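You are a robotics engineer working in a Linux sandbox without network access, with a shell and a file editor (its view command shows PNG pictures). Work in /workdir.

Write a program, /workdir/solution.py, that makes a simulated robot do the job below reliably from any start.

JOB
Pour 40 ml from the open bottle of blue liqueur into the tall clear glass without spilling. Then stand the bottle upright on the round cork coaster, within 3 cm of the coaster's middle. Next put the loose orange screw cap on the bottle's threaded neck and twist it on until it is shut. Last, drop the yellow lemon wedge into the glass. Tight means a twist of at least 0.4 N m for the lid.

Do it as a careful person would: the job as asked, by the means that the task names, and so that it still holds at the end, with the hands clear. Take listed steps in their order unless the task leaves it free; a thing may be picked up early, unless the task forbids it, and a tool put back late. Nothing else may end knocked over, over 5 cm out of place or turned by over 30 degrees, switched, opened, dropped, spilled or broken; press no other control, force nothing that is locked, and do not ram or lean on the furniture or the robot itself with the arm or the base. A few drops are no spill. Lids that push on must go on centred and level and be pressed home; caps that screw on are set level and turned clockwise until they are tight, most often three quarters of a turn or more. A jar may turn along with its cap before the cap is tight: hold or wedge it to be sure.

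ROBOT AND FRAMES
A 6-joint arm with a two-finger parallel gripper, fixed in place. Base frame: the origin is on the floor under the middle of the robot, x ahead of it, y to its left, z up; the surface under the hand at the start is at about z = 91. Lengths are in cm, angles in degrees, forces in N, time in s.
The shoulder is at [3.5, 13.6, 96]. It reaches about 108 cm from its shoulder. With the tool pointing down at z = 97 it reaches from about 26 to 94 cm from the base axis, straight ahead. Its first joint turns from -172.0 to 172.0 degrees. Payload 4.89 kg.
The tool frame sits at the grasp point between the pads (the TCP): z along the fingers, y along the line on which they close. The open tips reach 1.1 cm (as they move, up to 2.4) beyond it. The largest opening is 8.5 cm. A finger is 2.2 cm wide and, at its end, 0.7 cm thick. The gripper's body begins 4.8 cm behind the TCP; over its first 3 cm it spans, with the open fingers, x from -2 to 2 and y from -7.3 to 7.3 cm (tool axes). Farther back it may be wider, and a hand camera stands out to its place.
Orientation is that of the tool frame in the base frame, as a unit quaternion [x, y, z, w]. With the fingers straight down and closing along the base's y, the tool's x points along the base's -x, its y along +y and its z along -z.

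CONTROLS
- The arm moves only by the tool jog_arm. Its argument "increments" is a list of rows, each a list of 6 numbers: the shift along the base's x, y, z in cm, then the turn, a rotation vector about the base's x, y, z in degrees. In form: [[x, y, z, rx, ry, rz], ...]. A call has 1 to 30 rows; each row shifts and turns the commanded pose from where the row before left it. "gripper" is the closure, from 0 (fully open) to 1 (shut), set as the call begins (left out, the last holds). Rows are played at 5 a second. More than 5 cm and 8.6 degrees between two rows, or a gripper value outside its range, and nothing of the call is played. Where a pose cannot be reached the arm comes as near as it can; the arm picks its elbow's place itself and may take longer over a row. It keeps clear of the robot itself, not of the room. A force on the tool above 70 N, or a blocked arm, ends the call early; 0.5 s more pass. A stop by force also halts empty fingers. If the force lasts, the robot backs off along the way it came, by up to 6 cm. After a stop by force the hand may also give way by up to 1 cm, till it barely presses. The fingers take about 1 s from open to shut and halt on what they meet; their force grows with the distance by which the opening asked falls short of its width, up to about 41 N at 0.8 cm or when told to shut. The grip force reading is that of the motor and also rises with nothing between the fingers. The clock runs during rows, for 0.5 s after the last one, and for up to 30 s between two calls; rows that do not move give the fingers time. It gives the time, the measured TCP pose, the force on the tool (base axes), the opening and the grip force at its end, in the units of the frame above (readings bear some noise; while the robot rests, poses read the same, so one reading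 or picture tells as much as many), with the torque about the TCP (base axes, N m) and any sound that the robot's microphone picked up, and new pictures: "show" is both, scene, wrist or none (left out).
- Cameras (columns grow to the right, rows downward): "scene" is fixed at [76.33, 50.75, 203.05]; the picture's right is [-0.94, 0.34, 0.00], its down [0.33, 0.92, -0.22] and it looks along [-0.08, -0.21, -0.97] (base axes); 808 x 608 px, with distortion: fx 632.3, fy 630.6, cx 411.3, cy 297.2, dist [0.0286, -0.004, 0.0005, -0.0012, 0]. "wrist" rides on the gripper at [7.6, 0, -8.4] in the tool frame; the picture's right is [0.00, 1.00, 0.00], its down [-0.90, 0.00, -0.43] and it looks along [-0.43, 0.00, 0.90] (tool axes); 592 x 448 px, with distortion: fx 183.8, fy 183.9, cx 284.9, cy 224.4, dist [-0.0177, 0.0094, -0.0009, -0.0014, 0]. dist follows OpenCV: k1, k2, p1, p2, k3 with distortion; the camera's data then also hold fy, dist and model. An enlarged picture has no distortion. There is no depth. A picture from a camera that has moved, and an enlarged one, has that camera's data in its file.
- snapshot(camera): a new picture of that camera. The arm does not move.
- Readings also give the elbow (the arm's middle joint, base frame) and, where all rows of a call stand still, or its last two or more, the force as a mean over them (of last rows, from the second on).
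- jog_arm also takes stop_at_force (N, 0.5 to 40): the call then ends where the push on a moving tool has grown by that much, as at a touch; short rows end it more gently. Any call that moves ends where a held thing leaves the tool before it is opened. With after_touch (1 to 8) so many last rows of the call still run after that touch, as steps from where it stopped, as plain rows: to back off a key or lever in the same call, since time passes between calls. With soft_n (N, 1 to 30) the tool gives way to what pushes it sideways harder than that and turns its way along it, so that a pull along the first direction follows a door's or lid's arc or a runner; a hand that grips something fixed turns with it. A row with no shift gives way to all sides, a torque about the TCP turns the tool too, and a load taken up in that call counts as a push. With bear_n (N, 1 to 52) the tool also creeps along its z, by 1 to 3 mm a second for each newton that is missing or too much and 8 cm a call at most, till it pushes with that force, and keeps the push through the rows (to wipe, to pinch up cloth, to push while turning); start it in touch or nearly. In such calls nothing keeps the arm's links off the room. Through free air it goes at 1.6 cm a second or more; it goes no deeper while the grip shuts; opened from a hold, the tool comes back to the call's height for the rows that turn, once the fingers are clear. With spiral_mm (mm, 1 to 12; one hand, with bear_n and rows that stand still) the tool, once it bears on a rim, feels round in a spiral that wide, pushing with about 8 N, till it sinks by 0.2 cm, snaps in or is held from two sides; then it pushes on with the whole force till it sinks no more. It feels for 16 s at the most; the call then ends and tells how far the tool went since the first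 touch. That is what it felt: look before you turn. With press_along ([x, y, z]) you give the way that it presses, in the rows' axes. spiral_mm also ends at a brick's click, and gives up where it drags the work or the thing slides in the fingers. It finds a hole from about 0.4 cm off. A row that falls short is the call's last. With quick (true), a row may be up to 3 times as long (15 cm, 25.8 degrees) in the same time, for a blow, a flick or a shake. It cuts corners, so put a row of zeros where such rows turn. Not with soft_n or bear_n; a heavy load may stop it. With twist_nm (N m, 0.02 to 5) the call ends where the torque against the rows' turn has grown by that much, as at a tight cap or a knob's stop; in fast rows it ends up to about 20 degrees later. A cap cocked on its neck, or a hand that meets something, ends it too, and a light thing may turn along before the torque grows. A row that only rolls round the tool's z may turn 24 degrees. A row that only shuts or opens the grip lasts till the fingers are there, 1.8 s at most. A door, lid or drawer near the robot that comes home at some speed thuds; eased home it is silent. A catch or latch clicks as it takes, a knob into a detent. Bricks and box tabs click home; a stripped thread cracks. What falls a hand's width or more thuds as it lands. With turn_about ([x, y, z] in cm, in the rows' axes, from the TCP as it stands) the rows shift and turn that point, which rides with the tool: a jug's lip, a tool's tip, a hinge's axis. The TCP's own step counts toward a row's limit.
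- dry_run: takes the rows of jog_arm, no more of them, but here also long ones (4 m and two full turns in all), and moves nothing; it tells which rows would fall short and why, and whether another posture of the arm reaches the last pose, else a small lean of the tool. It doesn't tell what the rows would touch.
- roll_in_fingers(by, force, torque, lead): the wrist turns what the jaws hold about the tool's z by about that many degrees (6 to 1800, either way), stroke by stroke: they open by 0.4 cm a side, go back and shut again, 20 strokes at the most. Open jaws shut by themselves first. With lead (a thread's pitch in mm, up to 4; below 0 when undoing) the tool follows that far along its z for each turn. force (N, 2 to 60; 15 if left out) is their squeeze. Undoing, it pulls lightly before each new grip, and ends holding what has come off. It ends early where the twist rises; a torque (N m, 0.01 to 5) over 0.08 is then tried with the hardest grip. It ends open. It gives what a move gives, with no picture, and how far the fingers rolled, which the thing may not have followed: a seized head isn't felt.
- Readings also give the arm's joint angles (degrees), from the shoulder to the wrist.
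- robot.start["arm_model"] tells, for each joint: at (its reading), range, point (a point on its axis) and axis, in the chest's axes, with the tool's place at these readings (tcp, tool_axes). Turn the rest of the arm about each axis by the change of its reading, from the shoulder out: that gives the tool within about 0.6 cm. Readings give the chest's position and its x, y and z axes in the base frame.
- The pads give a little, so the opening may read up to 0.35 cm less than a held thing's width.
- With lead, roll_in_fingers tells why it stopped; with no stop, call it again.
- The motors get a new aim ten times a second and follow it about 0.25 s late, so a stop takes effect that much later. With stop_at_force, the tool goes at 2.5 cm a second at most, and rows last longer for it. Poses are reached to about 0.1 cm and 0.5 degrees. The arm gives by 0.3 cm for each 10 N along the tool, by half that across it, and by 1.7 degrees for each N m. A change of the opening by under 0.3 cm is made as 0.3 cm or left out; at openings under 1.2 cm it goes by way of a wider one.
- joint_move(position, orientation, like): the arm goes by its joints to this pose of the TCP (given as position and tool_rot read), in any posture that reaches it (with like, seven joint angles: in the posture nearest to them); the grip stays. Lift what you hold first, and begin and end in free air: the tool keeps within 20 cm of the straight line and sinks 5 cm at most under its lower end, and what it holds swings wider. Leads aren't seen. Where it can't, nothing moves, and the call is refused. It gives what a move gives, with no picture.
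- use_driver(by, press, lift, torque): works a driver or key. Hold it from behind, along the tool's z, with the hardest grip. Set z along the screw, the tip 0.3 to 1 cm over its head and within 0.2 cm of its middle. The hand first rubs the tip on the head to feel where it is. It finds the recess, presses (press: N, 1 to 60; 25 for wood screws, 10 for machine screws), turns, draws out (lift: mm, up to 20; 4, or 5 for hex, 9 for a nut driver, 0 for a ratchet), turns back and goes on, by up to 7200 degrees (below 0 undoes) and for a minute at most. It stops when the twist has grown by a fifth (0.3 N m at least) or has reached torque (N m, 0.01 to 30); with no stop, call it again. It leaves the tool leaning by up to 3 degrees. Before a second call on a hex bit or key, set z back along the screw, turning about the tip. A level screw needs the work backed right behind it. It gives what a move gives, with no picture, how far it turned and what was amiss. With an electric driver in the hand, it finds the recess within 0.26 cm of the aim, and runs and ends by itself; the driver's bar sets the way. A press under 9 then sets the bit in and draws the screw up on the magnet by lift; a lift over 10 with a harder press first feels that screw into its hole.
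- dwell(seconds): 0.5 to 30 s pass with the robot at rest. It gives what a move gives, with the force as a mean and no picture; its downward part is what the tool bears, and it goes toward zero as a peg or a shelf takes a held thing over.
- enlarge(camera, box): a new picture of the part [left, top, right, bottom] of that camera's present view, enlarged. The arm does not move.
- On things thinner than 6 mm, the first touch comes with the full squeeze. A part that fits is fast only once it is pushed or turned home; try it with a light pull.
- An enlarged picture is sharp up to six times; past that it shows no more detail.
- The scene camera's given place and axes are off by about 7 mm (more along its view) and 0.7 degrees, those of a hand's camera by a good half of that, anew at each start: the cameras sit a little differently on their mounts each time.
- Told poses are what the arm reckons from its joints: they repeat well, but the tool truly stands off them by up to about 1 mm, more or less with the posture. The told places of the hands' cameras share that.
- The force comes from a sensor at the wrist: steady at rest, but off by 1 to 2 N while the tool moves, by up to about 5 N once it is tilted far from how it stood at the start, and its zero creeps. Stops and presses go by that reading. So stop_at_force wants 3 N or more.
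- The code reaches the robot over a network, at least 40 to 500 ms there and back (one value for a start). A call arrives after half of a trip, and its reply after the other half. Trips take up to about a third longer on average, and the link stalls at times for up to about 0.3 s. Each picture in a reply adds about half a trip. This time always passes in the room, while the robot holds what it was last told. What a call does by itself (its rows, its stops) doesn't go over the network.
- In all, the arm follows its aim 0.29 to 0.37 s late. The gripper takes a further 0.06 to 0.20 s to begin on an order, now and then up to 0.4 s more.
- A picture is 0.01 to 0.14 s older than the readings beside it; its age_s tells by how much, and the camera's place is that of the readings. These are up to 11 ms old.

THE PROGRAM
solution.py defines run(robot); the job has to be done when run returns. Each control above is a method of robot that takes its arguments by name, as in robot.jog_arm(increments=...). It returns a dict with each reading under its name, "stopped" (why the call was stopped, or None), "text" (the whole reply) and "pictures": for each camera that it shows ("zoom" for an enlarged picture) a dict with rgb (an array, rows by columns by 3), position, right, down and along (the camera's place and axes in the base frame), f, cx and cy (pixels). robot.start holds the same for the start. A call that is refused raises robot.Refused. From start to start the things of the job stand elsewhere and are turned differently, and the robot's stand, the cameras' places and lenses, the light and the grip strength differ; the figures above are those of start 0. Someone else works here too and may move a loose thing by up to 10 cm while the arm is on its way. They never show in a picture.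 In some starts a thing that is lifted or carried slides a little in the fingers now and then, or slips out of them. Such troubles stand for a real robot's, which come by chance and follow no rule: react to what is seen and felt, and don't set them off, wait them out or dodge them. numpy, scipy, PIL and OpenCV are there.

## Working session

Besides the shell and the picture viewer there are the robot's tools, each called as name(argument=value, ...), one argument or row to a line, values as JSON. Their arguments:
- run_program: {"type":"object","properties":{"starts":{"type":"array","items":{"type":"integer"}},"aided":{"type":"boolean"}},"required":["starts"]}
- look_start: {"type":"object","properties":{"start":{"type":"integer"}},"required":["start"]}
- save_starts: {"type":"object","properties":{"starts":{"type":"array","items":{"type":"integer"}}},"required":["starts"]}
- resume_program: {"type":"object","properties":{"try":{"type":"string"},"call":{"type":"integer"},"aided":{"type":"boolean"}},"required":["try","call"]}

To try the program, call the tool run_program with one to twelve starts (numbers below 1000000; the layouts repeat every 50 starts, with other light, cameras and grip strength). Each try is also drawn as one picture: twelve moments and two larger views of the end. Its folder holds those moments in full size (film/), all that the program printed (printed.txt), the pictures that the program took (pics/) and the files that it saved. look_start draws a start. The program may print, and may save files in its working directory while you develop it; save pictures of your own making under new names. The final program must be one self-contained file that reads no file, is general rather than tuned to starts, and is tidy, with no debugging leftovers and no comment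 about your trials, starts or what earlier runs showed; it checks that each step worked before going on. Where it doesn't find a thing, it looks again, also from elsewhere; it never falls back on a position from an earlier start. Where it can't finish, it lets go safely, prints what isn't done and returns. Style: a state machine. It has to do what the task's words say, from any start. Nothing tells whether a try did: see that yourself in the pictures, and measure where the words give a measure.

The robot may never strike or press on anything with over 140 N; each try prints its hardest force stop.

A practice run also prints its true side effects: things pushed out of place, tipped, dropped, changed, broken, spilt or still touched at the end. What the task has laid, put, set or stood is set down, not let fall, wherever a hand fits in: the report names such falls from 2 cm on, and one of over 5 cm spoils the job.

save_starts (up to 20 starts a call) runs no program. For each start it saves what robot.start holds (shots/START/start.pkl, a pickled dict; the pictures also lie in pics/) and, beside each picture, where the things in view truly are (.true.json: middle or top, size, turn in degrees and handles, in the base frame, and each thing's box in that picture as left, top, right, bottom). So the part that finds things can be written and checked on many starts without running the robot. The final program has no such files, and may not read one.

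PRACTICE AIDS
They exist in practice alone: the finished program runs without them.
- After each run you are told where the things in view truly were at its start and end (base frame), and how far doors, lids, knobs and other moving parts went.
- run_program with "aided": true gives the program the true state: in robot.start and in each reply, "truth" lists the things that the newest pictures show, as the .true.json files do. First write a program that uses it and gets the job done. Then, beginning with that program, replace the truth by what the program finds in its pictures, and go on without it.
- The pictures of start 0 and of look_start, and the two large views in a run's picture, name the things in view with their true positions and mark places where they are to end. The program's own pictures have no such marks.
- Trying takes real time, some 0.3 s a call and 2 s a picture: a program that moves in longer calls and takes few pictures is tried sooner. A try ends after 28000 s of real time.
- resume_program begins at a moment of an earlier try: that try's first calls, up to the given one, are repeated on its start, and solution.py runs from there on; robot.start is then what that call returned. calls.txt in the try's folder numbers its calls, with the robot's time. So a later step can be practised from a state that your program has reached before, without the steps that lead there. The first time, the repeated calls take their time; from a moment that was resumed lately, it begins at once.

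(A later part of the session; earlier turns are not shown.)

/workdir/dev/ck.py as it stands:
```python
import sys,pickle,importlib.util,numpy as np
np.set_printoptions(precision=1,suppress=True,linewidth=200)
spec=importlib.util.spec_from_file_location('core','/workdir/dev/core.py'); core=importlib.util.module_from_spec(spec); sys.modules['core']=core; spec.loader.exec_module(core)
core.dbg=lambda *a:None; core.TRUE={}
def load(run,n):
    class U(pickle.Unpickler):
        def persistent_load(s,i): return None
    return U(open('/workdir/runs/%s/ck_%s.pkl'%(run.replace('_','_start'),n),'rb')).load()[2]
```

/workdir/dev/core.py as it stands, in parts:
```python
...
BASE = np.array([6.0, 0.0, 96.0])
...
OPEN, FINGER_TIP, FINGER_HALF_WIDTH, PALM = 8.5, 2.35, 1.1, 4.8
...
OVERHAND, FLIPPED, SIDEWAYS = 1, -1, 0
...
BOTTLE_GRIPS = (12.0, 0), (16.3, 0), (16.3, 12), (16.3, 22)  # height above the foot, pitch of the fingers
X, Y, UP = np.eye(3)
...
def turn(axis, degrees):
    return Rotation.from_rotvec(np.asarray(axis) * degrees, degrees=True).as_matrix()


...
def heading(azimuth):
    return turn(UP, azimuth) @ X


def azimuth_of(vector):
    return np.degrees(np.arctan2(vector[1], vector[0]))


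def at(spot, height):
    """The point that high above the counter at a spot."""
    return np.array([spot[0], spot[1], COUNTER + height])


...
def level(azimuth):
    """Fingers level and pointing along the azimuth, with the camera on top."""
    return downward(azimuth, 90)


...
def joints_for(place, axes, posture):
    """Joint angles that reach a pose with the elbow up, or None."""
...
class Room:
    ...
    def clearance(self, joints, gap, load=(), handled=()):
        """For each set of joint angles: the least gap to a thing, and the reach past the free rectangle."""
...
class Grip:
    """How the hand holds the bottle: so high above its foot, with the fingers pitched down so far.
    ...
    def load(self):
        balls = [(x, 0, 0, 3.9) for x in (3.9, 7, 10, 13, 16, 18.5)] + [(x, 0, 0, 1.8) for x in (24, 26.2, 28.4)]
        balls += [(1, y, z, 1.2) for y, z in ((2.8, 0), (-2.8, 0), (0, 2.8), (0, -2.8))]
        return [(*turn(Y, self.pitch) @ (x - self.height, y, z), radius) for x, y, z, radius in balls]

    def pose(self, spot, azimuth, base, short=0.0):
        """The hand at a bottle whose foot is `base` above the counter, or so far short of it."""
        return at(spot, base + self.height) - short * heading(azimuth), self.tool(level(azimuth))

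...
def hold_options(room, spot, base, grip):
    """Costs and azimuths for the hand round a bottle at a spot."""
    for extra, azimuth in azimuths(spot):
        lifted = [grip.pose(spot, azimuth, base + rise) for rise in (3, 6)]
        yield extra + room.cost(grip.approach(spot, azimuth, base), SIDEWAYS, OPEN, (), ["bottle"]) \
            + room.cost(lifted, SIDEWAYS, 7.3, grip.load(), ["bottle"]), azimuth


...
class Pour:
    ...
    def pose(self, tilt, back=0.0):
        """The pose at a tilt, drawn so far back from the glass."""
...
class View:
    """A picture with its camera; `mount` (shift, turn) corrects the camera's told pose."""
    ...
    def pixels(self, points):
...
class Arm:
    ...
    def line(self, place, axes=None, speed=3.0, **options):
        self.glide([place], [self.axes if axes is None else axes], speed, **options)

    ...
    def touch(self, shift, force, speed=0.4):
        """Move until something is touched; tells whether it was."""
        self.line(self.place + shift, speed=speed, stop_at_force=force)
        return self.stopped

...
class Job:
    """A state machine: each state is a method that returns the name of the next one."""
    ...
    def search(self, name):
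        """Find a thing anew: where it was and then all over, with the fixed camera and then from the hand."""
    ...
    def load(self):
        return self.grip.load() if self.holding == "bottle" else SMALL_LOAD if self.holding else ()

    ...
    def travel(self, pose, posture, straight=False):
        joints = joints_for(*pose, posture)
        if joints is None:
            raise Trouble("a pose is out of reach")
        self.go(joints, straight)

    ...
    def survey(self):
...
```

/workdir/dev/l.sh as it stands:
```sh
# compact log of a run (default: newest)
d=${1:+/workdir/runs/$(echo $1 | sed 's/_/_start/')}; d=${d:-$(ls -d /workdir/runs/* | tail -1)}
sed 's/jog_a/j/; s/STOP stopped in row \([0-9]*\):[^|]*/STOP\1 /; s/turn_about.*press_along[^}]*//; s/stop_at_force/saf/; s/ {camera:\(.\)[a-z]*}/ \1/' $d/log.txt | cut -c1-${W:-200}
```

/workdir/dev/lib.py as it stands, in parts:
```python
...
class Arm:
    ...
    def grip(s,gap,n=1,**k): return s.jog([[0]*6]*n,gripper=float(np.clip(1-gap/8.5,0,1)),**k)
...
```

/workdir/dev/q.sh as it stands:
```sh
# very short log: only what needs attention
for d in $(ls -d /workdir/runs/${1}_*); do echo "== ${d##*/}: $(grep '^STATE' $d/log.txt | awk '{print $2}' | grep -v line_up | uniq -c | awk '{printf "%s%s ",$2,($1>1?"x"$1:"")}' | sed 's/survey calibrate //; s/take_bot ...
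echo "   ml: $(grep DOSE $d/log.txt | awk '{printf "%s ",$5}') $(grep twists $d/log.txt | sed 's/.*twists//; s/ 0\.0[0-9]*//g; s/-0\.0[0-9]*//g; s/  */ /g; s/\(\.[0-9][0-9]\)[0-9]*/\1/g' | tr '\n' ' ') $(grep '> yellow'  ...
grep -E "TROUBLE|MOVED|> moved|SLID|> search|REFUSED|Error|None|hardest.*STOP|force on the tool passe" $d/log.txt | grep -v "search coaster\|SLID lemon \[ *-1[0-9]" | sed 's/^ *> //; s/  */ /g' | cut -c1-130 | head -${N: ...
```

run_program(
  starts=[112,113,116,119,120,121,123,124],
  aided=true,
)

```text
start 112: the program ran to its end; ended at 357 s after 157 calls; force stops 0; side effects: none; picture: runs/051_start112/film.png
truly, at the start (base frame, cm): blue curacao bottle middle [77.8, 60.6, 105.9], turned 157.0 degrees; tall glass middle [93.7, 13.7, 98.5], turned 163.0 degrees; coaster middle [53.2, 15.4, 91.3], turned 70.0 degrees; lemon wedge middle [88.4, 26.4, 91.9], turned -153.0 degrees
truly, at the end (base frame, cm): blue curacao bottle middle [53.0, 15.4, 106.5], turned 76.0 degrees; tall glass middle [93.7, 13.7, 98.5], turned 163.0 degrees; coaster middle [53.2, 15.5, 91.3], turned 67.0 degrees; lemon wedge middle [93.0, 13.1, 93.3], turned -152.0 degrees
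truly, parts that move: top bar sink unit drawer slides from 0 (shut) to 475 (open) mm: 0 at the start, 0 to 0 on the way, 0 at the end; second bar sink unit drawer slides from 0 (shut) to 475 (open) mm: 0 at the start, 0 to 0 on the way, 0 at the end
Done, with 40 ml in the glass.

start 113: the program ran to its end; ended at 349 s after 140 calls; force stops 0; side effects: none; picture: runs/051_start113/film.png
truly, at the start (base frame, cm): blue curacao bottle middle [33.3, 43.1, 105.9], turned -172.0 degrees; tall glass middle [79.8, 37.4, 98.5], turned 76.0 degrees; coaster middle [70.4, 30.8, 91.3], turned -140.0 degrees; lemon wedge middle [86.1, 15.0, 91.9], turned 70.0 degrees
truly, at the end (base frame, cm): blue curacao bottle middle [70.1, 30.7, 106.5], turned 37.0 degrees; tall glass middle [79.8, 37.3, 98.5], turned 76.0 degrees; coaster middle [70.4, 30.8, 91.3], turned -145.0 degrees; lid middle [70.1, 30.7, 120.5], turned -29.0 degrees
truly, parts that move: top bar sink unit drawer slides from 0 (shut) to 475 (open) mm: 0 at the start, 0 to 0 on the way, 0 at the end; second bar sink unit drawer slides from 0 (shut) to 475 (open) mm: 0 at the start, 0 to 0 on the way, 0 at the end
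Done, with 44 ml in the glass.

start 116: the program ran to its end; ended at 288 s after 137 calls; force stops 0; side effects: none; picture: runs/051_start116/film.png
truly, at the start (base frame, cm): blue curacao bottle middle [30.7, 33.7, 105.9], turned -54.0 degrees; tall glass middle [81.6, 27.7, 98.5], turned -122.0 degrees; coaster middle [48.6, 20.8, 91.3], turned -169.0 degrees; lemon wedge middle [90.6, -6.4, 91.9], turned 30.0 degrees
truly, at the end (base frame, cm): blue curacao bottle middle [48.5, 20.8, 106.5], turned -94.0 degrees; tall glass middle [81.6, 27.7, 98.5], turned -122.0 degrees; coaster middle [48.6, 20.8, 91.3], turned -172.0 degrees; lid middle [48.5, 20.8, 120.5], turned 89.0 degrees; lime wedge middle [82.9, -2.1, 91.9], turned -135.0 degrees
truly, parts that move: top bar sink unit drawer slides from 0 (shut) to 475 (open) mm: 0 at the start, 0 to 0 on the way, 0 at the end; second bar sink unit drawer slides from 0 (shut) to 475 (open) mm: 0 at the start, 0 to 0 on the way, 0 at the end
Done, with 40 ml in the glass.

start 119: the program ran to its end; ended at 331 s after 154 calls; force stops 0; side effects: none; picture: runs/051_start119/film.png
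truly, at the start (base frame, cm): blue curacao bottle middle [67.1, 57.6, 105.9], turned 163.0 degrees; tall glass middle [75.4, 17.6, 98.5], turned -153.0 degrees; coaster middle [49.5, 19.0, 91.3], turned -179.0 degrees; lemon wedge middle [70.9, 6.2, 91.9], turned 60.0 degrees
truly, at the end (base frame, cm): blue curacao bottle middle [49.1, 19.3, 106.5], turned -148.0 degrees; tall glass middle [75.4, 17.5, 98.5], turned -153.0 degrees; coaster middle [49.5, 19.0, 91.3], turned 178.0 degrees; lemon wedge middle [75.3, 16.8, 93.2], turned 40.0 degrees; lid middle [49.1, 19.3, 120.5], turned 49.0 degrees; lime wedge middle [96.1, 11.0, 91.9], turned -135.0 degrees
truly, parts that move: top bar sink unit drawer slides from 0 (shut) to 475 (open) mm: 0 at the start, 0 to 0 on the way, 0 at the end; second bar sink unit drawer slides from 0 (shut) to 475 (open) mm: 0 at the start, 0 to 0 on the way, 0 at the end
Done, with 42 ml in the glass.

start 120: the program ran to its end; ended at 73 s after 42 calls; force stops 0; side effects: none; picture: runs/051_start120/film.png
truly, at the start (base frame, cm): blue curacao bottle middle [82.7, 46.6, 105.9], turned 129.0 degrees; tall glass middle [72.4, 43.0, 98.5], turned 146.0 degrees; coaster middle [76.9, 19.7, 91.3], turned -43.0 degrees; lemon wedge middle [84.7, -5.4, 91.9], turned 102.0 degrees
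truly, at the end (base frame, cm): blue curacao bottle middle [82.7, 46.6, 105.9], turned 129.0 degrees; tall glass middle [72.4, 43.0, 98.5], turned 146.0 degrees; coaster middle [76.9, 19.7, 91.3], turned -43.0 degrees; lemon wedge middle [84.7, -5.4, 91.9], turned 102.0 degrees; lid middle [60.8, 11.3, 92.2], turned -135.0 degrees; lime wedge middle [97.7, 12.6, 91.9], turned -135.0 degrees
truly, parts that move: top bar sink unit drawer slides from 0 (shut) to 475 (open) mm: 0 at the start, 0 to 0 on the way, 0 at the end
aim: no clear way for the arm
aim: no clear way for the arm
aim: no clear way for the arm
aim: no clear way for the arm
aim: no clear way for the arm
aim: no clear way for the arm
Not done: pour the measure; stand the bottle on the coaster; put the cap on; twist the cap tight; drop the lemon wedge into the glass

start 121: the program ran to its end; ended at 298 s after 128 calls; force stops 0; side effects: none; picture: runs/051_start121/film.png
truly, at the start (base frame, cm): blue curacao bottle middle [36.2, 68.9, 105.9], turned 44.0 degrees; tall glass middle [87.6, 36.7, 98.5], turned 30.0 degrees; coaster middle [59.4, 41.3, 91.3], turned -130.0 degrees; lemon wedge middle [88.8, -3.0, 91.9], turned -16.0 degrees
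truly, at the end (base frame, cm): blue curacao bottle middle [59.5, 41.0, 106.5], turned -32.0 degrees; tall glass middle [87.6, 36.7, 98.5], turned 30.0 degrees; coaster middle [59.4, 41.3, 91.3], turned -136.0 degrees; lid middle [59.6, 41.0, 120.5], turned 72.0 degrees; lime wedge middle [84.6, 8.5, 91.9], turned -135.0 degrees
truly, parts that move: top bar sink unit drawer slides from 0 (shut) to 475 (open) mm: 0 at the start, 0 to 0 on the way, 0 at the end; second bar sink unit drawer slides from 0 (shut) to 475 (open) mm: 0 at the start, 0 to 0 on the way, 0 at the end
Done, with 39 ml in the glass.

start 123: the program ran to its end; ended at 252 s after 128 calls; force stops 0; side effects: none; picture: runs/051_start123/film.png
truly, at the start (base frame, cm): blue curacao bottle middle [46.0, 45.3, 105.9], turned 92.0 degrees; tall glass middle [71.0, 38.2, 98.5], turned -163.0 degrees; coaster middle [48.9, 19.2, 91.3], turned 127.0 degrees; lemon wedge middle [96.3, 8.2, 91.9], turned -18.0 degrees
truly, at the end (base frame, cm): blue curacao bottle middle [48.9, 19.3, 106.5], turned 146.0 degrees; tall glass middle [71.0, 38.2, 98.5], turned -163.0 degrees; coaster middle [49.0, 19.3, 91.3], turned 124.0 degrees; lemon wedge middle [71.2, 37.5, 93.2], turned 80.0 degrees; lid middle [48.9, 19.3, 120.5], turned 100.0 degrees
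truly, parts that move: top bar sink unit drawer slides from 0 (shut) to 475 (open) mm: 0 at the start, 0 to 0 on the way, 0 at the end; second bar sink unit drawer slides from 0 (shut) to 475 (open) mm: 0 at the start, 0 to 0 on the way, 0 at the end
Done, with 39 ml in the glass.

start 124: the program ran to its end; ended at 263 s after 136 calls; force stops 0; side effects: none; picture: runs/051_start124/film.png
truly, at the start (base frame, cm): blue curacao bottle middle [77.6, 64.1, 105.9], turned -155.0 degrees; tall glass middle [84.1, 51.7, 98.5], turned 144.0 degrees; coaster middle [50.3, 53.2, 91.3], turned -122.0 degrees; lemon wedge middle [87.7, 32.3, 91.9], turned -1.0 degrees
truly, at the end (base frame, cm): blue curacao bottle middle [50.1, 52.6, 106.5], turned -168.0 degrees; tall glass middle [84.1, 51.7, 98.5], turned 144.0 degrees; coaster middle [50.3, 53.1, 91.3], turned -125.0 degrees; lemon wedge middle [83.8, 50.7, 93.3], turned 77.0 degrees
truly, parts that move: top bar sink unit drawer slides from 0 (shut) to 475 (open) mm: 0 at the start, 0 to 0 on the way, 0 at the end; second bar sink unit drawer slides from 0 (shut) to 475 (open) mm: 0 at the start, 0 to 0 on the way, 0 at the end
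Done, with 41 ml in the glass.
```

```bash
cd /workdir; N=5 sh dev/q.sh 051; grep -h "DOSE\|SLID\|line up" runs/051_start113/log.txt | cut -c1-140;  grep -h "DOSE\|SLID" runs/051_start119/log.txt | cut -c1-140
```

```text
== 051_start112: pourx6 stand_bottle take_cap set_capx2 take_cap set_cap tighten_cap LEMON 
   ml: 5.1 20.9 25.0 31.6 36.7 40.3   [0. 0.58 0.42] proud -0.14  yellow 0.154 
collar None [53.2, 15.5, 106.5]
search bottle
SLID lemon [11.92 -0.26 11.29] tilt 118 call 154
== 051_start113: pourx7 CAP LEMON 
   ml: 0.0 3.5 10.7 26.0 29.1 36.7 44.4   [ 0. 0.1 0.38 0.49 0.49] proud -0.15  yellow 0.047 
SLID bottle [2.45 0.05 0.05] tilt 63 call 35
SLID bottle [ 1.96 0.04 -0.1 ] tilt 65 call 48
SLID bottle [ 1.41 -0. -0.03] tilt 0 call 81
== 051_start116: pourx7 CAP LEMON 
   ml: 0.0 6.6 18.9 34.2 37.8 37.8 39.8   [0. 0.54 0.5 ] proud   yellow 0.073 
SLID lemon [14.65 -0.41 6.6 ] tilt 119 call 134
== 051_start119: pourx10 CAP LEMON 
   ml: 0.0 0.0 7.1 17.4 25.0 32.7 33.7 34.7 38.3 41.8   [0. 0.51 0.46] proud -0.16  yellow 0.193 
SLID bottle [2.82 0.01 0.35] tilt 0 call 102
== 051_start120: take_bottle aim recover aim recover aim recover aim recover aim recover aim recover give_up 
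   ml:   
MOVED glass [72.4 43. 98.5] [74.5 43.8 99. ] tilt 17 hand [82.41, 46.5, 107.34]
MOVED glass [74.6 43.8 99. ] [72.4 43. 98.5] tilt 0 hand [82.51, 46.52, 111.27]
TROUBLE no clear way for the arm
TROUBLE no clear way for the arm
TROUBLE no clear way for the arm
== 051_start121: pourx6 CAP LEMON 
   ml: 3.5 14.8 27.0 34.2 36.2 39.3   [0. 0.43 0.42 0.6 0.49] proud -0.13  yellow 0.073 
SLID bottle [ 2.88 -0.09 0.3 ] tilt 0 call 72
== 051_start123: pourx6 CAP LEMON 
   ml: 19.9 31.1 33.2 34.2 37.8 38.8   [0. 0.54 0.46] proud   yellow 0.134 
SLID lemon [12.18 0.16 11.22] tilt 137 call 125
== 051_start124: pourx7 CAP LEMON 
   ml: 0.0 13.8 24.0 31.6 33.7 37.8 40.8   [0. 0.49 0.49] proud   yellow 0.164 
SLID lemon [ 7.87 -0.6 14.68] tilt 116 call 133
   > line up [79.7  37.36] [79.8, 37.4, 98.5] [-0.14 -0.    0.08]
   > SLID bottle [2.45 0.05 0.05] tilt 63 call 35
   > DOSE 84.83 4.90 0.0 past 1.00 wanted 13.0 predicted 13.5 got 0.0
   > line up [79.7  37.35] [79.8, 37.4, 98.5] [-0.4  -0.   -0.23]
   > DOSE 85.97 4.50 3.5 past 1.16 wanted 13.0 predicted 15.6 got 3.5
   > line up [79.7  37.35] [79.8, 37.4, 98.5] [-0.05 -0.   -0.02]
   > SLID bottle [ 1.96  0.04 -0.1 ] tilt 65 call 48
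   > DOSE 86.55 4.80 10.7 past 0.90 wanted 13.0 predicted 11.7 got 7.2
   > line up [79.7  37.35] [79.8, 37.4, 98.5] [-0.51 -0.   -0.16]
   > DOSE 86.98 4.60 26.0 past 1.04 wanted 13.0 predicted 13.7 got 15.3
   > line up [79.69 37.35] [79.8, 37.4, 98.5] [-0.09  0.   -0.  ]
   > DOSE 87.21 2.30 29.1 past 0.95 wanted 7.4 predicted 6.8 got 3.1
   > line up [79.7  37.35] [79.8, 37.4, 98.5] [ 0.01 -0.   -0.01]
   > DOSE 87.23 3.80 36.7 past 0.81 wanted 6.0 predicted 8.3 got 7.7
   > line up [79.7  37.35] [79.8, 37.4, 98.5] [-0.06  0.    0.02]
   > DOSE 87.04 4.00 44.4 past 0.43 wanted 2.5 predicted 3.5 got 7.7
   > SLID bottle [ 1.41 -0.   -0.03] tilt 0 call 81
   > SLID lemon [-13.17  -1.09   9.66] tilt 138 call 137
   > DOSE 83.21 2.10 0.0 past 1.49 wanted 13.0 predicted 11.9 got 0.0
   > DOSE 84.34 3.80 0.0 past 1.18 wanted 13.0 predicted 14.1 got 0.0
   > DOSE 85.62 3.40 7.1 past 1.32 wanted 13.0 predicted 15.1 got 7.1
   > DOSE 86.44 2.20 17.4 past 1.44 wanted 13.0 predicted 11.8 got 10.2
   > DOSE 86.06 4.10 25.0 past 0.79 wanted 11.4 predicted 8.4 got 7.7
   > DOSE 86.11 4.10 32.7 past 0.65 wanted 7.9 predicted 6.4 got 7.7
   > DOSE 86.42 2.10 33.7 past 0.83 wanted 4.4 predicted 5.1 got 1.0
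   > DOSE 86.42 2.20 34.7 past 0.69 wanted 3.9 predicted 4.1 got 1.0
   > DOSE 86.10 4.20 38.3 past 0.26 wanted 3.4 predicted 1.8 got 3.6
   > DOSE 86.08 4.10 41.8 past 0.23 wanted 1.8 predicted 1.4 got 3.6
   > SLID bottle [2.82 0.01 0.35] tilt 0 call 102
   > SLID lemon [-14.76   0.78   6.36] tilt 118 call 151
```

```bash
cd /workdir/dev; cat > d3.py <<'E'
import glob,re,numpy as np,sys
from scipy.optimize import least_squares
R=[]
for f in sorted(glob.glob('../runs/04[2-6]_*/log.txt')+glob.glob('../runs/05[1-9]_*/log.txt')):
    L=open(f).read().split('\n'); D=[]; before=0; dw=0
    for l in L:
        if l.startswith('STATE dose'): dw=0
        if 'dwell' in l: dw=float(re.search(r'seconds:([\d.]+)',l).group(1))
        if '> DOSE' in l:
            w=l.split(); t,s,v=map(float,w[2:5]); D.append((t,s,before,v,dw)); before=v
    if len(D)>3: R.append((f,np.array(D)))
print(len(R),sum(len(d) for _,d in R))
def out(past,s,k,m,e):
    past=np.maximum(past,1e-6); s=np.maximum(s,0)
    return m*(past-(past**(1-e)+(e-1)*k*s/m)**(1/(1-e)))
def run(free):
    names=['k','m','e','t0','d']; base=dict(k=3.6,m=46,e=1.5,t0=0,d=0)
    def res(x,full=False):
        p=dict(base,**dict(zip(free,x))); o=[];A=[]
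        for (f,D),b in zip(R,x[len(free):]):
            t,s,v0,v1,dw=D.T; ok=(v0>4)|((v0==0)&(v1>8))
            ex=out(t-b-v0/p['m']+p['d']*(dw>0),s-p['t0'],p['k'],p['m'],p['e']); g=v1-v0
            o.append(((ex-g)/(1+0.1*(ex+abs(g))/2))[ok]); A.append(np.c_[ex,g,dw,s][ok])
        return np.vstack(A) if full else np.concatenate(o)
    x0=[base[k] for k in free]+[D[-1,0]-1.4 for _,D in R]
    r=least_squares(res,x0,loss='soft_l1'); A=res(r.x,True); sm=A[:,0]<5
    print(dict(zip(free,r.x.round(2))),'cost %.1f'%r.cost,'rms small %.2f big %.2f'%(np.sqrt(np.mean((A[sm,0]-A[sm,1])**2)),np.sqrt(np.mean((A[~sm,0]-A[~sm,1])**2))),'n',len(A),'nodwell',(A[:,2]==0).sum())
for fr in ([],['k'],['k','t0'],['k','d'],['k','t0','d'],['k','t0','m'],['k','t0','d','m','e']): run(fr)
E
python d3.py; W=220 sh l.sh 051_119 | awk '/STATE dose/{n++} n==7||n==9' | head -24;  W=220 sh l.sh 051_120 | awk '/STATE take_bottle/{p=1} p' | head -24
```

```text
32 216
{} cost 142.2 rms small 4.22 big 2.09 n 171 nodwell 34
{'k': np.float64(3.87)} cost 59.2 rms small 1.46 big 1.95 n 171 nodwell 34
{'k': np.float64(4.03), 't0': np.float64(0.12)} cost 59.1 rms small 1.46 big 1.92 n 171 nodwell 34
{'k': np.float64(3.87), 'd': np.float64(0.0)} cost 59.2 rms small 1.46 big 1.95 n 171 nodwell 34
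{'k': np.float64(4.3), 't0': np.float64(0.34), 'd': np.float64(-0.04)} cost 59.0 rms small 1.42 big 1.96 n 171 nodwell 34
{'k': np.float64(3.97), 't0': np.float64(0.1), 'm': np.float64(45.53)} cost 59.1 rms small 1.46 big 1.92 n 171 nodwell 34
{'k': np.float64(3.67), 't0': np.float64(0.68), 'd': np.float64(-0.1), 'm': np.float64(45.95), 'e': np.float64(1.98)} cost 57.5 rms small 1.48 big 1.85 n 171 nodwell 34
STATE dose call 71
  #72 j8 t136.0 p[71.03,35.25,108.09] F[1.2,2.2,-8.5] T[-0.03,0.1,-0.32] g7.31  |bottle 71.7,32.7,108.3 y-173 t86
  #73 j7 t138.3 p[71.0,35.24,107.3] F[1.5,1.9,-8.7] T[-0.16,0.04,-0.24] g7.31  |bottle 71.6,32.9,108.6 y156 t64
  #74 j9 t141.1 p[55.49,31.27,107.35] F[1.9,1.8,-8.8] T[-0.12,0.04,-0.21] g7.31  |bottle 56.1,29.0,108.8 y154 t62
  #75 enlar w 
   > gauge 1.10 2.50 floor 0.024 far 0.061 light -0.031
   > DOSE 86.42 2.10 33.7 past 0.83 wanted 4.4 predicted 5.1 got 1.0
STATE line_up call 75
  #76 j9 t144.2 p[70.91,35.22,107.33] F[1.1,2.2,-8.3] T[-0.18,0.09,-0.32] g7.31  |bottle 71.5,33.0,108.7 y154 t61
  #77 enlar s 
   > line up [75.43 17.84] [75.4, 17.6, 98.5] [ 0. -0. -0.]
STATE dose call 83
  #84 j8 t158.4 p[70.97,35.26,108.12] F[1.1,1.5,-8.5] T[-0.07,0.07,-0.22] g7.31  |bottle 71.7,32.7,108.4 y-173 t86
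  #85 dwell {seconds:1.2} t160.4 p[70.97,35.26,108.11] F[0.87,1.66,-8.4] T[-0.07,0.05,-0.26] g7.31 
  #86 j7 t162.8 p[70.94,35.24,107.46] F[0.7,2.3,-8.5] T[-0.16,0.07,-0.34] g7.31  |bottle 71.6,32.9,108.8 y157 t64
  #87 j9 t165.5 p[55.42,31.26,107.39] F[1.2,2.4,-8.0] T[-0.16,0.14,-0.34] g7.31  |bottle 56.1,29.0,108.8 y154 t61
  #88 enlar w 
   > gauge 1.26 2.84 floor 0.030 far 0.066 light -0.037
   > DOSE 86.10 4.20 38.3 past 0.26 wanted 3.4 predicted 1.8 got 3.6
STATE line_up call 88
  #89 j9 t168.7 p[70.97,35.24,107.39] F[0.8,1.6,-8.4] T[-0.16,0.05,-0.25] g7.31  |bottle 71.6,33.0,108.8 y154 t61
  #90 enlar s 
   > line up [75.43 17.83] [75.4, 17.6, 98.5] [ 0.   -0.    0.01]
STATE take_bottle call 11
  #12 j3 {gripper:0.0} t23.8 p[65.75,11.74,130.96] F[0.09,-0.28,-0.33] T[0.03,0.01,-0.01] g8.52 
  #13 j16 t28.5 p[55.83,47.86,137.99] F[-2.2,-0.9,-3.0] T[0.46,0.07,-0.28] g8.52 
  #14 joint t30.1 p[64.05,49.98,144.23] F[-4.4,-0.3,-4.4] T[0.63,0.04,-0.58] g8.52 
  #15 j18 t34.7 p[75.56,44.46,119.97] F[-3.9,2.3,-2.0] T[-0.11,-0.47,-0.38] g8.52 
  #16 snaps s 
  #17 enlar w 
   > collar [82.45 46.49] [82.7, 46.6, 105.9]
  #18 j8 t38.2 p[75.21,44.5,107.31] F[-3.3,2.3,-2.3] T[-0.12,-0.48,-0.37] g8.52 
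  #19 dwell {seconds:0.5} t39.5 p[75.21,44.5,107.3] F[-3.16,2.33,-2.14] T[-0.13,-0.44,-0.38] g8.52 
  #20 snaps s 
  #21 j10 t43.0 p[82.41,46.5,107.34] F[-5.8,2.2,-1.0] T[-0.19,-0.37,-0.46] g8.52  |glass 74.5,43.8,99.0 y145 t17
   > MOVED glass [72.4 43.  98.5] [74.5 43.8 99. ] tilt 17 hand [82.41, 46.5, 107.34]
  #22 dwell {seconds:0.5} t44.3 p[82.41,46.5,107.32] F[-5.51,2.11,-0.67] T[-0.19,-0.32,-0.43] g8.52 
  #23 snaps s 
  #24 j3 {gripper:1.0} t46.7 p[82.42,46.49,107.31] F[-5.56,2.26,-1.78] T[-0.08,-0.39,-0.36] g7.32 
  #25 j7 t49.1 p[82.51,46.52,111.27] F[-4.0,2.9,-12.3] T[-0.14,-0.52,-0.5] g7.32  |bottle 83.0,46.6,109.9 y129 t1 |glass 72.4,43.0,98.5 y146 t0
   > MOVED glass [74.6 43.8 99. ] [72.4 43.  98.5] tilt 0 hand [82.51, 46.52, 111.27]
   > HELD bottle [-1.08  0.05  0.97] tilt 1 call 25
  #26 dwell {seconds:0.5} t50.4 p[82.52,46.54,111.25] F[-3.73,2.69,-12.81] T[-0.13,-0.55,-0.44] g7.32 
   > weight 12.14
STATE aim call 26
   > TROUBLE no clear way for the arm
STATE recover call 26
```

```bash
cd /workdir/runs; for d in 046_* 051_*; do echo "${d#*start}: $(grep '> gauge' $d/log.txt | awk '$8>=0.03{printf "%s/%s(%d,%d) ",$3,$4,$6*1000,$8*1000}')"; done; cd ../dev; python vv.py 4 300 051_113:$(grep -B1 '> gauge' ../runs/051_start113/log.txt | grep -o '#[0-9]*' | tr -d '#' | tail -4 | paste -sd,) 051_119:$(grep -B1 '> gauge' ../runs/051_start119/log.txt | grep -o '#[0-9]*' | tr -d '#' | tail -4 | paste -sd,)
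```

```text
100: 0.94/1.26(81,149) 0.94/2.04(80,161) 0.90/2.20(83,155) 0.94/2.40(84,152) 0.90/2.48(76,153) 0.92/2.54(78,162) 
102: 1.08/1.38(68,165) 1.08/1.92(68,147) 1.14/2.48(76,160) 1.14/2.82(73,157) 
111: 1.12/1.84(85,154) 1.16/2.26(89,155) 1.14/2.54(87,167) 1.14/2.64(89,159) 1.14/2.72(88,152) 1.12/2.72(95,159) 
112: 1.34/1.62(75,113) 1.36/2.08(74,120) 1.38/2.52(72,122) 1.36/2.80(69,134) 1.36/2.88(74,130) 1.36/3.02(75,126) 
113: 1.18/1.72(77,142) 1.16/2.26(77,148) 1.14/2.48(75,154) 1.16/2.72(75,148) 1.14/2.74(75,148) 
114: 1.10/1.66(69,144) 1.16/2.02(71,152) 1.08/2.36(75,147) 1.06/2.54(74,139) 1.12/2.66(71,139) 1.10/2.68(73,149) 1.16/2.80(68,143) 
115: 0.90/1.04(30,64) 1.18/1.46(44,89) 1.12/2.44(35,99) 1.18/2.54(40,117) 1.08/2.70(35,86) 
122: 1.30/1.42(39,39) 1.50/1.88(37,94) 1.46/2.94(35,62) 1.36/3.00(39,77) 
112: 1.34/1.62(75,123) 1.34/2.24(72,133) 1.38/2.44(74,129) 1.36/2.68(70,139) 1.34/2.86(70,128) 1.36/3.02(73,140) 
113: 1.14/1.64(72,145) 1.12/2.22(70,146) 1.18/2.40(69,149) 1.16/2.68(74,148) 1.18/3.00(70,148) 
116: 1.28/1.62(91,175) 1.30/2.12(86,177) 1.30/2.72(88,176) 1.30/2.86(92,172) 1.30/2.86(87,170) 1.26/2.90(90,172) 
119: 1.30/1.66(27,56) 1.18/1.94(23,63) 1.10/2.16(22,54) 1.10/2.46(26,56) 1.10/2.50(24,61) 1.24/2.68(27,61) 1.26/2.84(30,66) 1.08/2.80(23,75) 
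120: 
121: 1.08/1.74(72,155) 1.06/2.20(74,169) 1.08/2.50(75,168) 1.06/2.56(70,169) 1.06/2.68(74,170) 
123: 1.02/1.88(69,155) 1.02/2.32(69,153) 1.00/2.38(69,148) 1.08/2.50(71,151) 1.00/2.56(67,153) 1.06/2.66(72,151) 
124: 1.48/2.10(55,148) 1.46/2.48(57,152) 1.46/2.78(56,144) 1.48/2.88(56,134) 1.46/3.02(58,144) 1.52/3.20(55,144) 
```

View /workdir/dev/m.jpg

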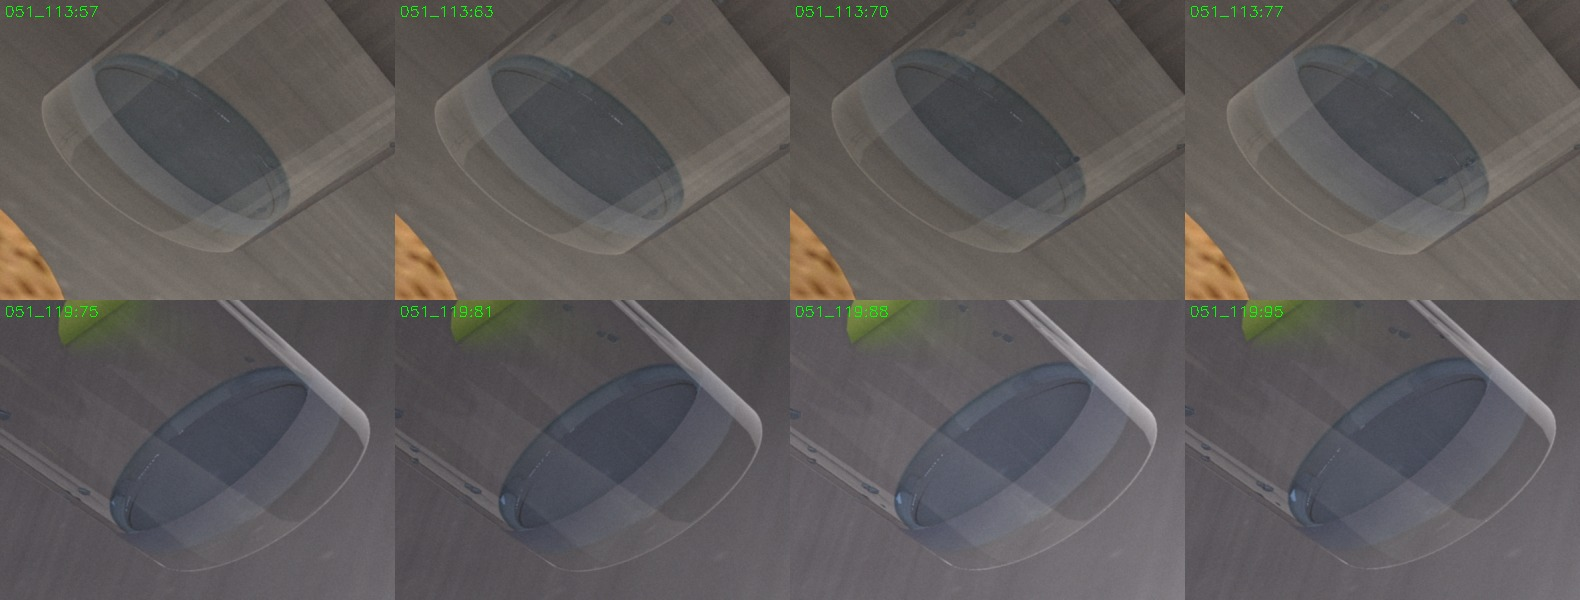

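```bash
cd /workdir/dev; cat vv.py | head -40; python - <<'E'
import pickle,cv2,numpy as np
from ck import *
from core import *
import vv
out=[]
for n in (20,23):
    d=pickle.load(open('/workdir/runs/051_start120/v/%03d.pkl'%n,'rb')); im=cv2.imdecode(np.frombuffer(d['png'],np.uint8),1)
    v=View(dict(d,rgb=im),d['mount']); u=v.pixels(np.array([74,44,106.])).astype(int)
    out.append(cv2.resize(im[u[1]-90:u[1]+90,u[0]-110:u[0]+110,::-1],None,fx=3.5,fy=3.5,interpolation=cv2.INTER_CUBIC))
cv2.imwrite('m.jpg',np.hstack(out))
E
```

```text
import sys,pickle,glob,os; sys.path.insert(0,'/workdir/dev')
from core import *; from mont import mont
np.set_printoptions(precision=2,suppress=True,linewidth=200)
def raw(run,n):
    d=pickle.load(open('/workdir/runs/%s/v/%03d.pkl'%(run,int(n)),'rb')); d['rgb']=cv2.imdecode(np.frombuffer(d['png'],np.uint8),1); return d
def view(run,n,mount=None):
    d=raw(run,n); v=View(d,d['mount'] if mount is None else mount); v.d=d; v.T={k:np.array(t['centre']) for k,t in d['truth'].items()}; return v
def bgr(v): return np.ascontiguousarray(v.rgb[:,:,::-1].clip(0,255).astype(np.uint8))
def dots(im,v,P,col=(0,255,0),r=1):
    for u in v.pixels(np.atleast_2d(P)): cv2.circle(im,tuple(int(round(x*16)) for x in u),r*16,col,-1,cv2.LINE_AA,4)
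    return im
def circle(spot,r,h,n=40): a=np.arange(n)*2*np.pi/n; return at(spot,h)+r*np.c_[np.cos(a),np.sin(a),0*a]
def pics(run,state=None): 
    ns=sorted(int(os.path.basename(f)[:3]) for f in glob.glob('/workdir/runs/%s/v/*.pkl'%run))
    return [n for n in ns if state is None or pickle.load(open('/workdir/runs/%s/v/%03d.pkl'%(run,n),'rb'))['state']==state]
if __name__=='__main__':
    ims=[];lab=[]
    for a in sys.argv[3:]:
        run,ns=a.split(':'); run=run.replace('_','_start')
        for n in ns.split(','): ims.append(raw(run,n)['rgb'][:,:,::-1].copy()); lab.append(a.split(':')[0]+':'+n)
    mont(ims,int(sys.argv[1]),int(sys.argv[2]),labels=lab)
```

View /workdir/dev/m.jpg

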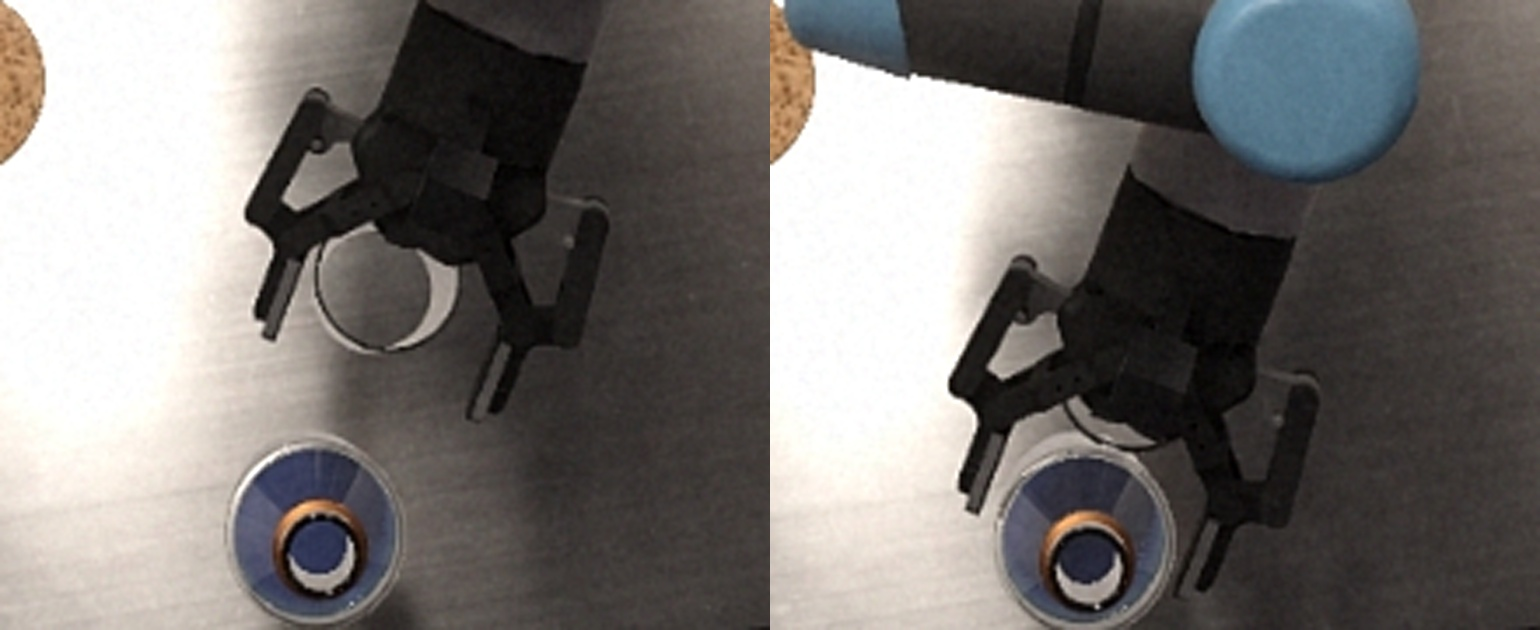

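```bash
cd /workdir/dev; python - <<'E'
from ck import *
from core import *
np.set_printoptions(precision=2)
j=load('051_120',26); print(j.grip.height,j.grip.pitch,j.room.spots)
j=load('051_120',11); r=j.room
for h,p in BOTTLE_GRIPS+((17.5,22),(17.5,30),(16.3,30)):
    g=Grip(h,p); o=sorted(hold_options(r,r.spots['bottle'],0,g))[:4]; print(h,p,np.round(o,1).tolist(), min(hold_options(r,r.spots['coaster'],0.6,g)))
    az=o[0][1]
    print('   gaps',np.array([r.clearance(joints_for(*g.pose(r.spots['bottle'],az,0,s),0),OPEN,(),['bottle'])[0][0] for s in np.arange(8,-1,-1) if joints_for(*g.pose(r.spots['bottle'],az,0,s),0) is not None]))
E
cat t10.py | head -50
```

```text
16.3 22 {'glass': array([72.54, 43.08]), 'coaster': array([76.76, 19.65]), 'cap': array([60.41, 11.48]), 'lemon': array([84.15, -5.54]), 'lime': array([97.17, 12.27])}
12.0 0 [[inf, -64.8], [inf, -56.8], [inf, -48.8], [inf, -40.8]] (np.float64(0.0), np.float64(15.518003699775997))
   gaps []
16.3 0 [[inf, -64.8], [inf, -56.8], [inf, -48.8], [inf, -40.8]] (np.float64(0.0), np.float64(15.518003699775997))
   gaps []
16.3 12 [[6.7, 55.2], [7.8, 63.2], [8.8, 47.2], [inf, -64.8]] (np.float64(0.0), np.float64(15.518003699775997))
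   gaps [0.15 0.15 0.15 0.15 0.15 0.15 0.15 0.22 0.51]
16.3 22 [[3.3, 15.2], [3.4, 23.2], [3.8, 47.2], [4.1, 31.2]] (np.float64(0.0), np.float64(15.518003699775997))
   gaps [0.57 0.79 1.07 1.26 1.31 1.31 1.31 1.31 1.31]
17.5 22 [[0.4, 23.2], [0.4, 31.2], [0.5, 15.2], [0.5, 39.2]] (np.float64(0.0), np.float64(15.518003699775997))
   gaps [1.55 1.75 2.   2.21 2.43 2.51 2.51 2.51 2.51]
17.5 30 [[inf, -64.8], [inf, -56.8], [inf, -48.8], [inf, -40.8]] (np.float64(0.0), np.float64(15.518003699775997))
   gaps []
16.3 30 [[inf, -64.8], [inf, -56.8], [inf, -48.8], [inf, -40.8]] (np.float64(0.0), np.float64(15.518003699775997))
   gaps []
from t8 import *
def d(ax): return 'tilt %.0f bank %.0f'%(np.degrees(np.arccos(min(1,-ax[2,2]))),np.degrees(np.arcsin(ax[2,1])))
for i in range(50):
    r,q,T=room_of(i); y=T['lemon wedge']['yaw']; t=time.time()
    if norm(r.spots['coaster']-BASE[:2])>PALM_REACH:
        P=plan_drawing(r); d_=P[1][0]-P[0][0]; g=(P[1][0]+5.7*d_/norm(d_))[:2]; print(i,'draw',r.spots['coaster'],g,'%.1f r%.1f free %.1f'%(norm(g-r.spots['coaster']),norm(g-BASE[:2]),r.free(g,'coaster'))); r.put('coaster',g)
    if bottle_would_block_lemon(r,y):
        c,(p,ax)=min(lemon_grips(r,y),key=lambda o:o[0]); old=r.spots.pop('lemon')
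        s,j=plan_laying(r,ax); print(i,old,s,{k:round(norm(v-s)) for k,v in r.spots.items()},j,'%.1f'%c,d(ax),'%.1f'%(time.time()-t))
    else:
        c,(p,ax)=min(lemon_grips(with_bottle_stood(r),y),key=lambda o:o[0])
        if c>7: print(i,'later %.1f'%c,p,d(ax),'skew %.0f'%((azimuth_of(ax[:,1])-y)%180-90))
```

```bash
cd /workdir; cat > solution.py <<'E'
import sys; sys.path.insert(0,'/workdir/dev')
import numpy as np
import core
from core import *
core.dbg=lambda *a:None; core.TRUE={}
def run(robot):
    job=Job(robot); job.survey(); arm=job.arm
    b=np.array([t['centre'] for t in robot.start['truth'] if 'bottle' in t['name']][0][:2]); top=120.8
    az=azimuth_of(b-BASE[:2])-25
    job.travel((at(b,42)+4*heading(az),level(az)),SIDEWAYS)
    for roll,back in ((0,(4,6,7,8,9,10,11.5,13,15,17,19,22)),(45,(8,10,12,15)),(90,(9,11,13,15))):
        axes=level(az)@turn(UP,roll); out=[]
        for k in back:
            arm.line(at(b,40 if roll else 37.5)+k*heading(az),axes)
            arm.touch(-8*UP if roll else -6.5*UP,4,0.35)
            out.append('%g:%.1f%s'%(k,arm.place[2]-top,'' if arm.stopped else '?'))
            arm.line(np.r_[arm.place[:2],131.5 if roll else 128.5])
        print(roll,*out); arm.line(np.r_[arm.place[:2],133])
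E
```

```text
(no output)
```

run_program(
  starts=[123],
  aided=true,
)

```text
start 123: the program ran to its end; ended at 168 s after 66 calls; force stops 0; side effects: none; picture: runs/052_start123/film.png
truly, at the start (base frame, cm): blue curacao bottle middle [46.0, 45.3, 105.9], turned 92.0 degrees; tall glass middle [71.0, 38.2, 98.5], turned -163.0 degrees; coaster middle [48.9, 19.2, 91.3], turned 127.0 degrees; lemon wedge middle [96.3, 8.2, 91.9], turned -18.0 degrees
truly, at the end (base frame, cm): blue curacao bottle middle [46.0, 45.3, 105.9], turned 92.0 degrees; tall glass middle [71.0, 38.2, 98.5], turned -163.0 degrees; coaster middle [48.9, 19.2, 91.3], turned 127.0 degrees; lemon wedge middle [96.3, 8.2, 91.9], turned -18.0 degrees
truly, parts that move: top bar sink unit drawer slides from 0 (shut) to 475 (open) mm: 0 at the start, 0 to 0 on the way, 0 at the end
0 4:1.2? 6:1.3? 7:5.3 8:5.3 9:5.3 10:5.3 11.5:5.3 13:5.3 15:3.7 17:4.0 19:4.3 22:5.7
45 8:3.7 10:3.7 12:3.7 15:3.7
90 9:6.9 11:3.8 13:3.9 15:3.7
```

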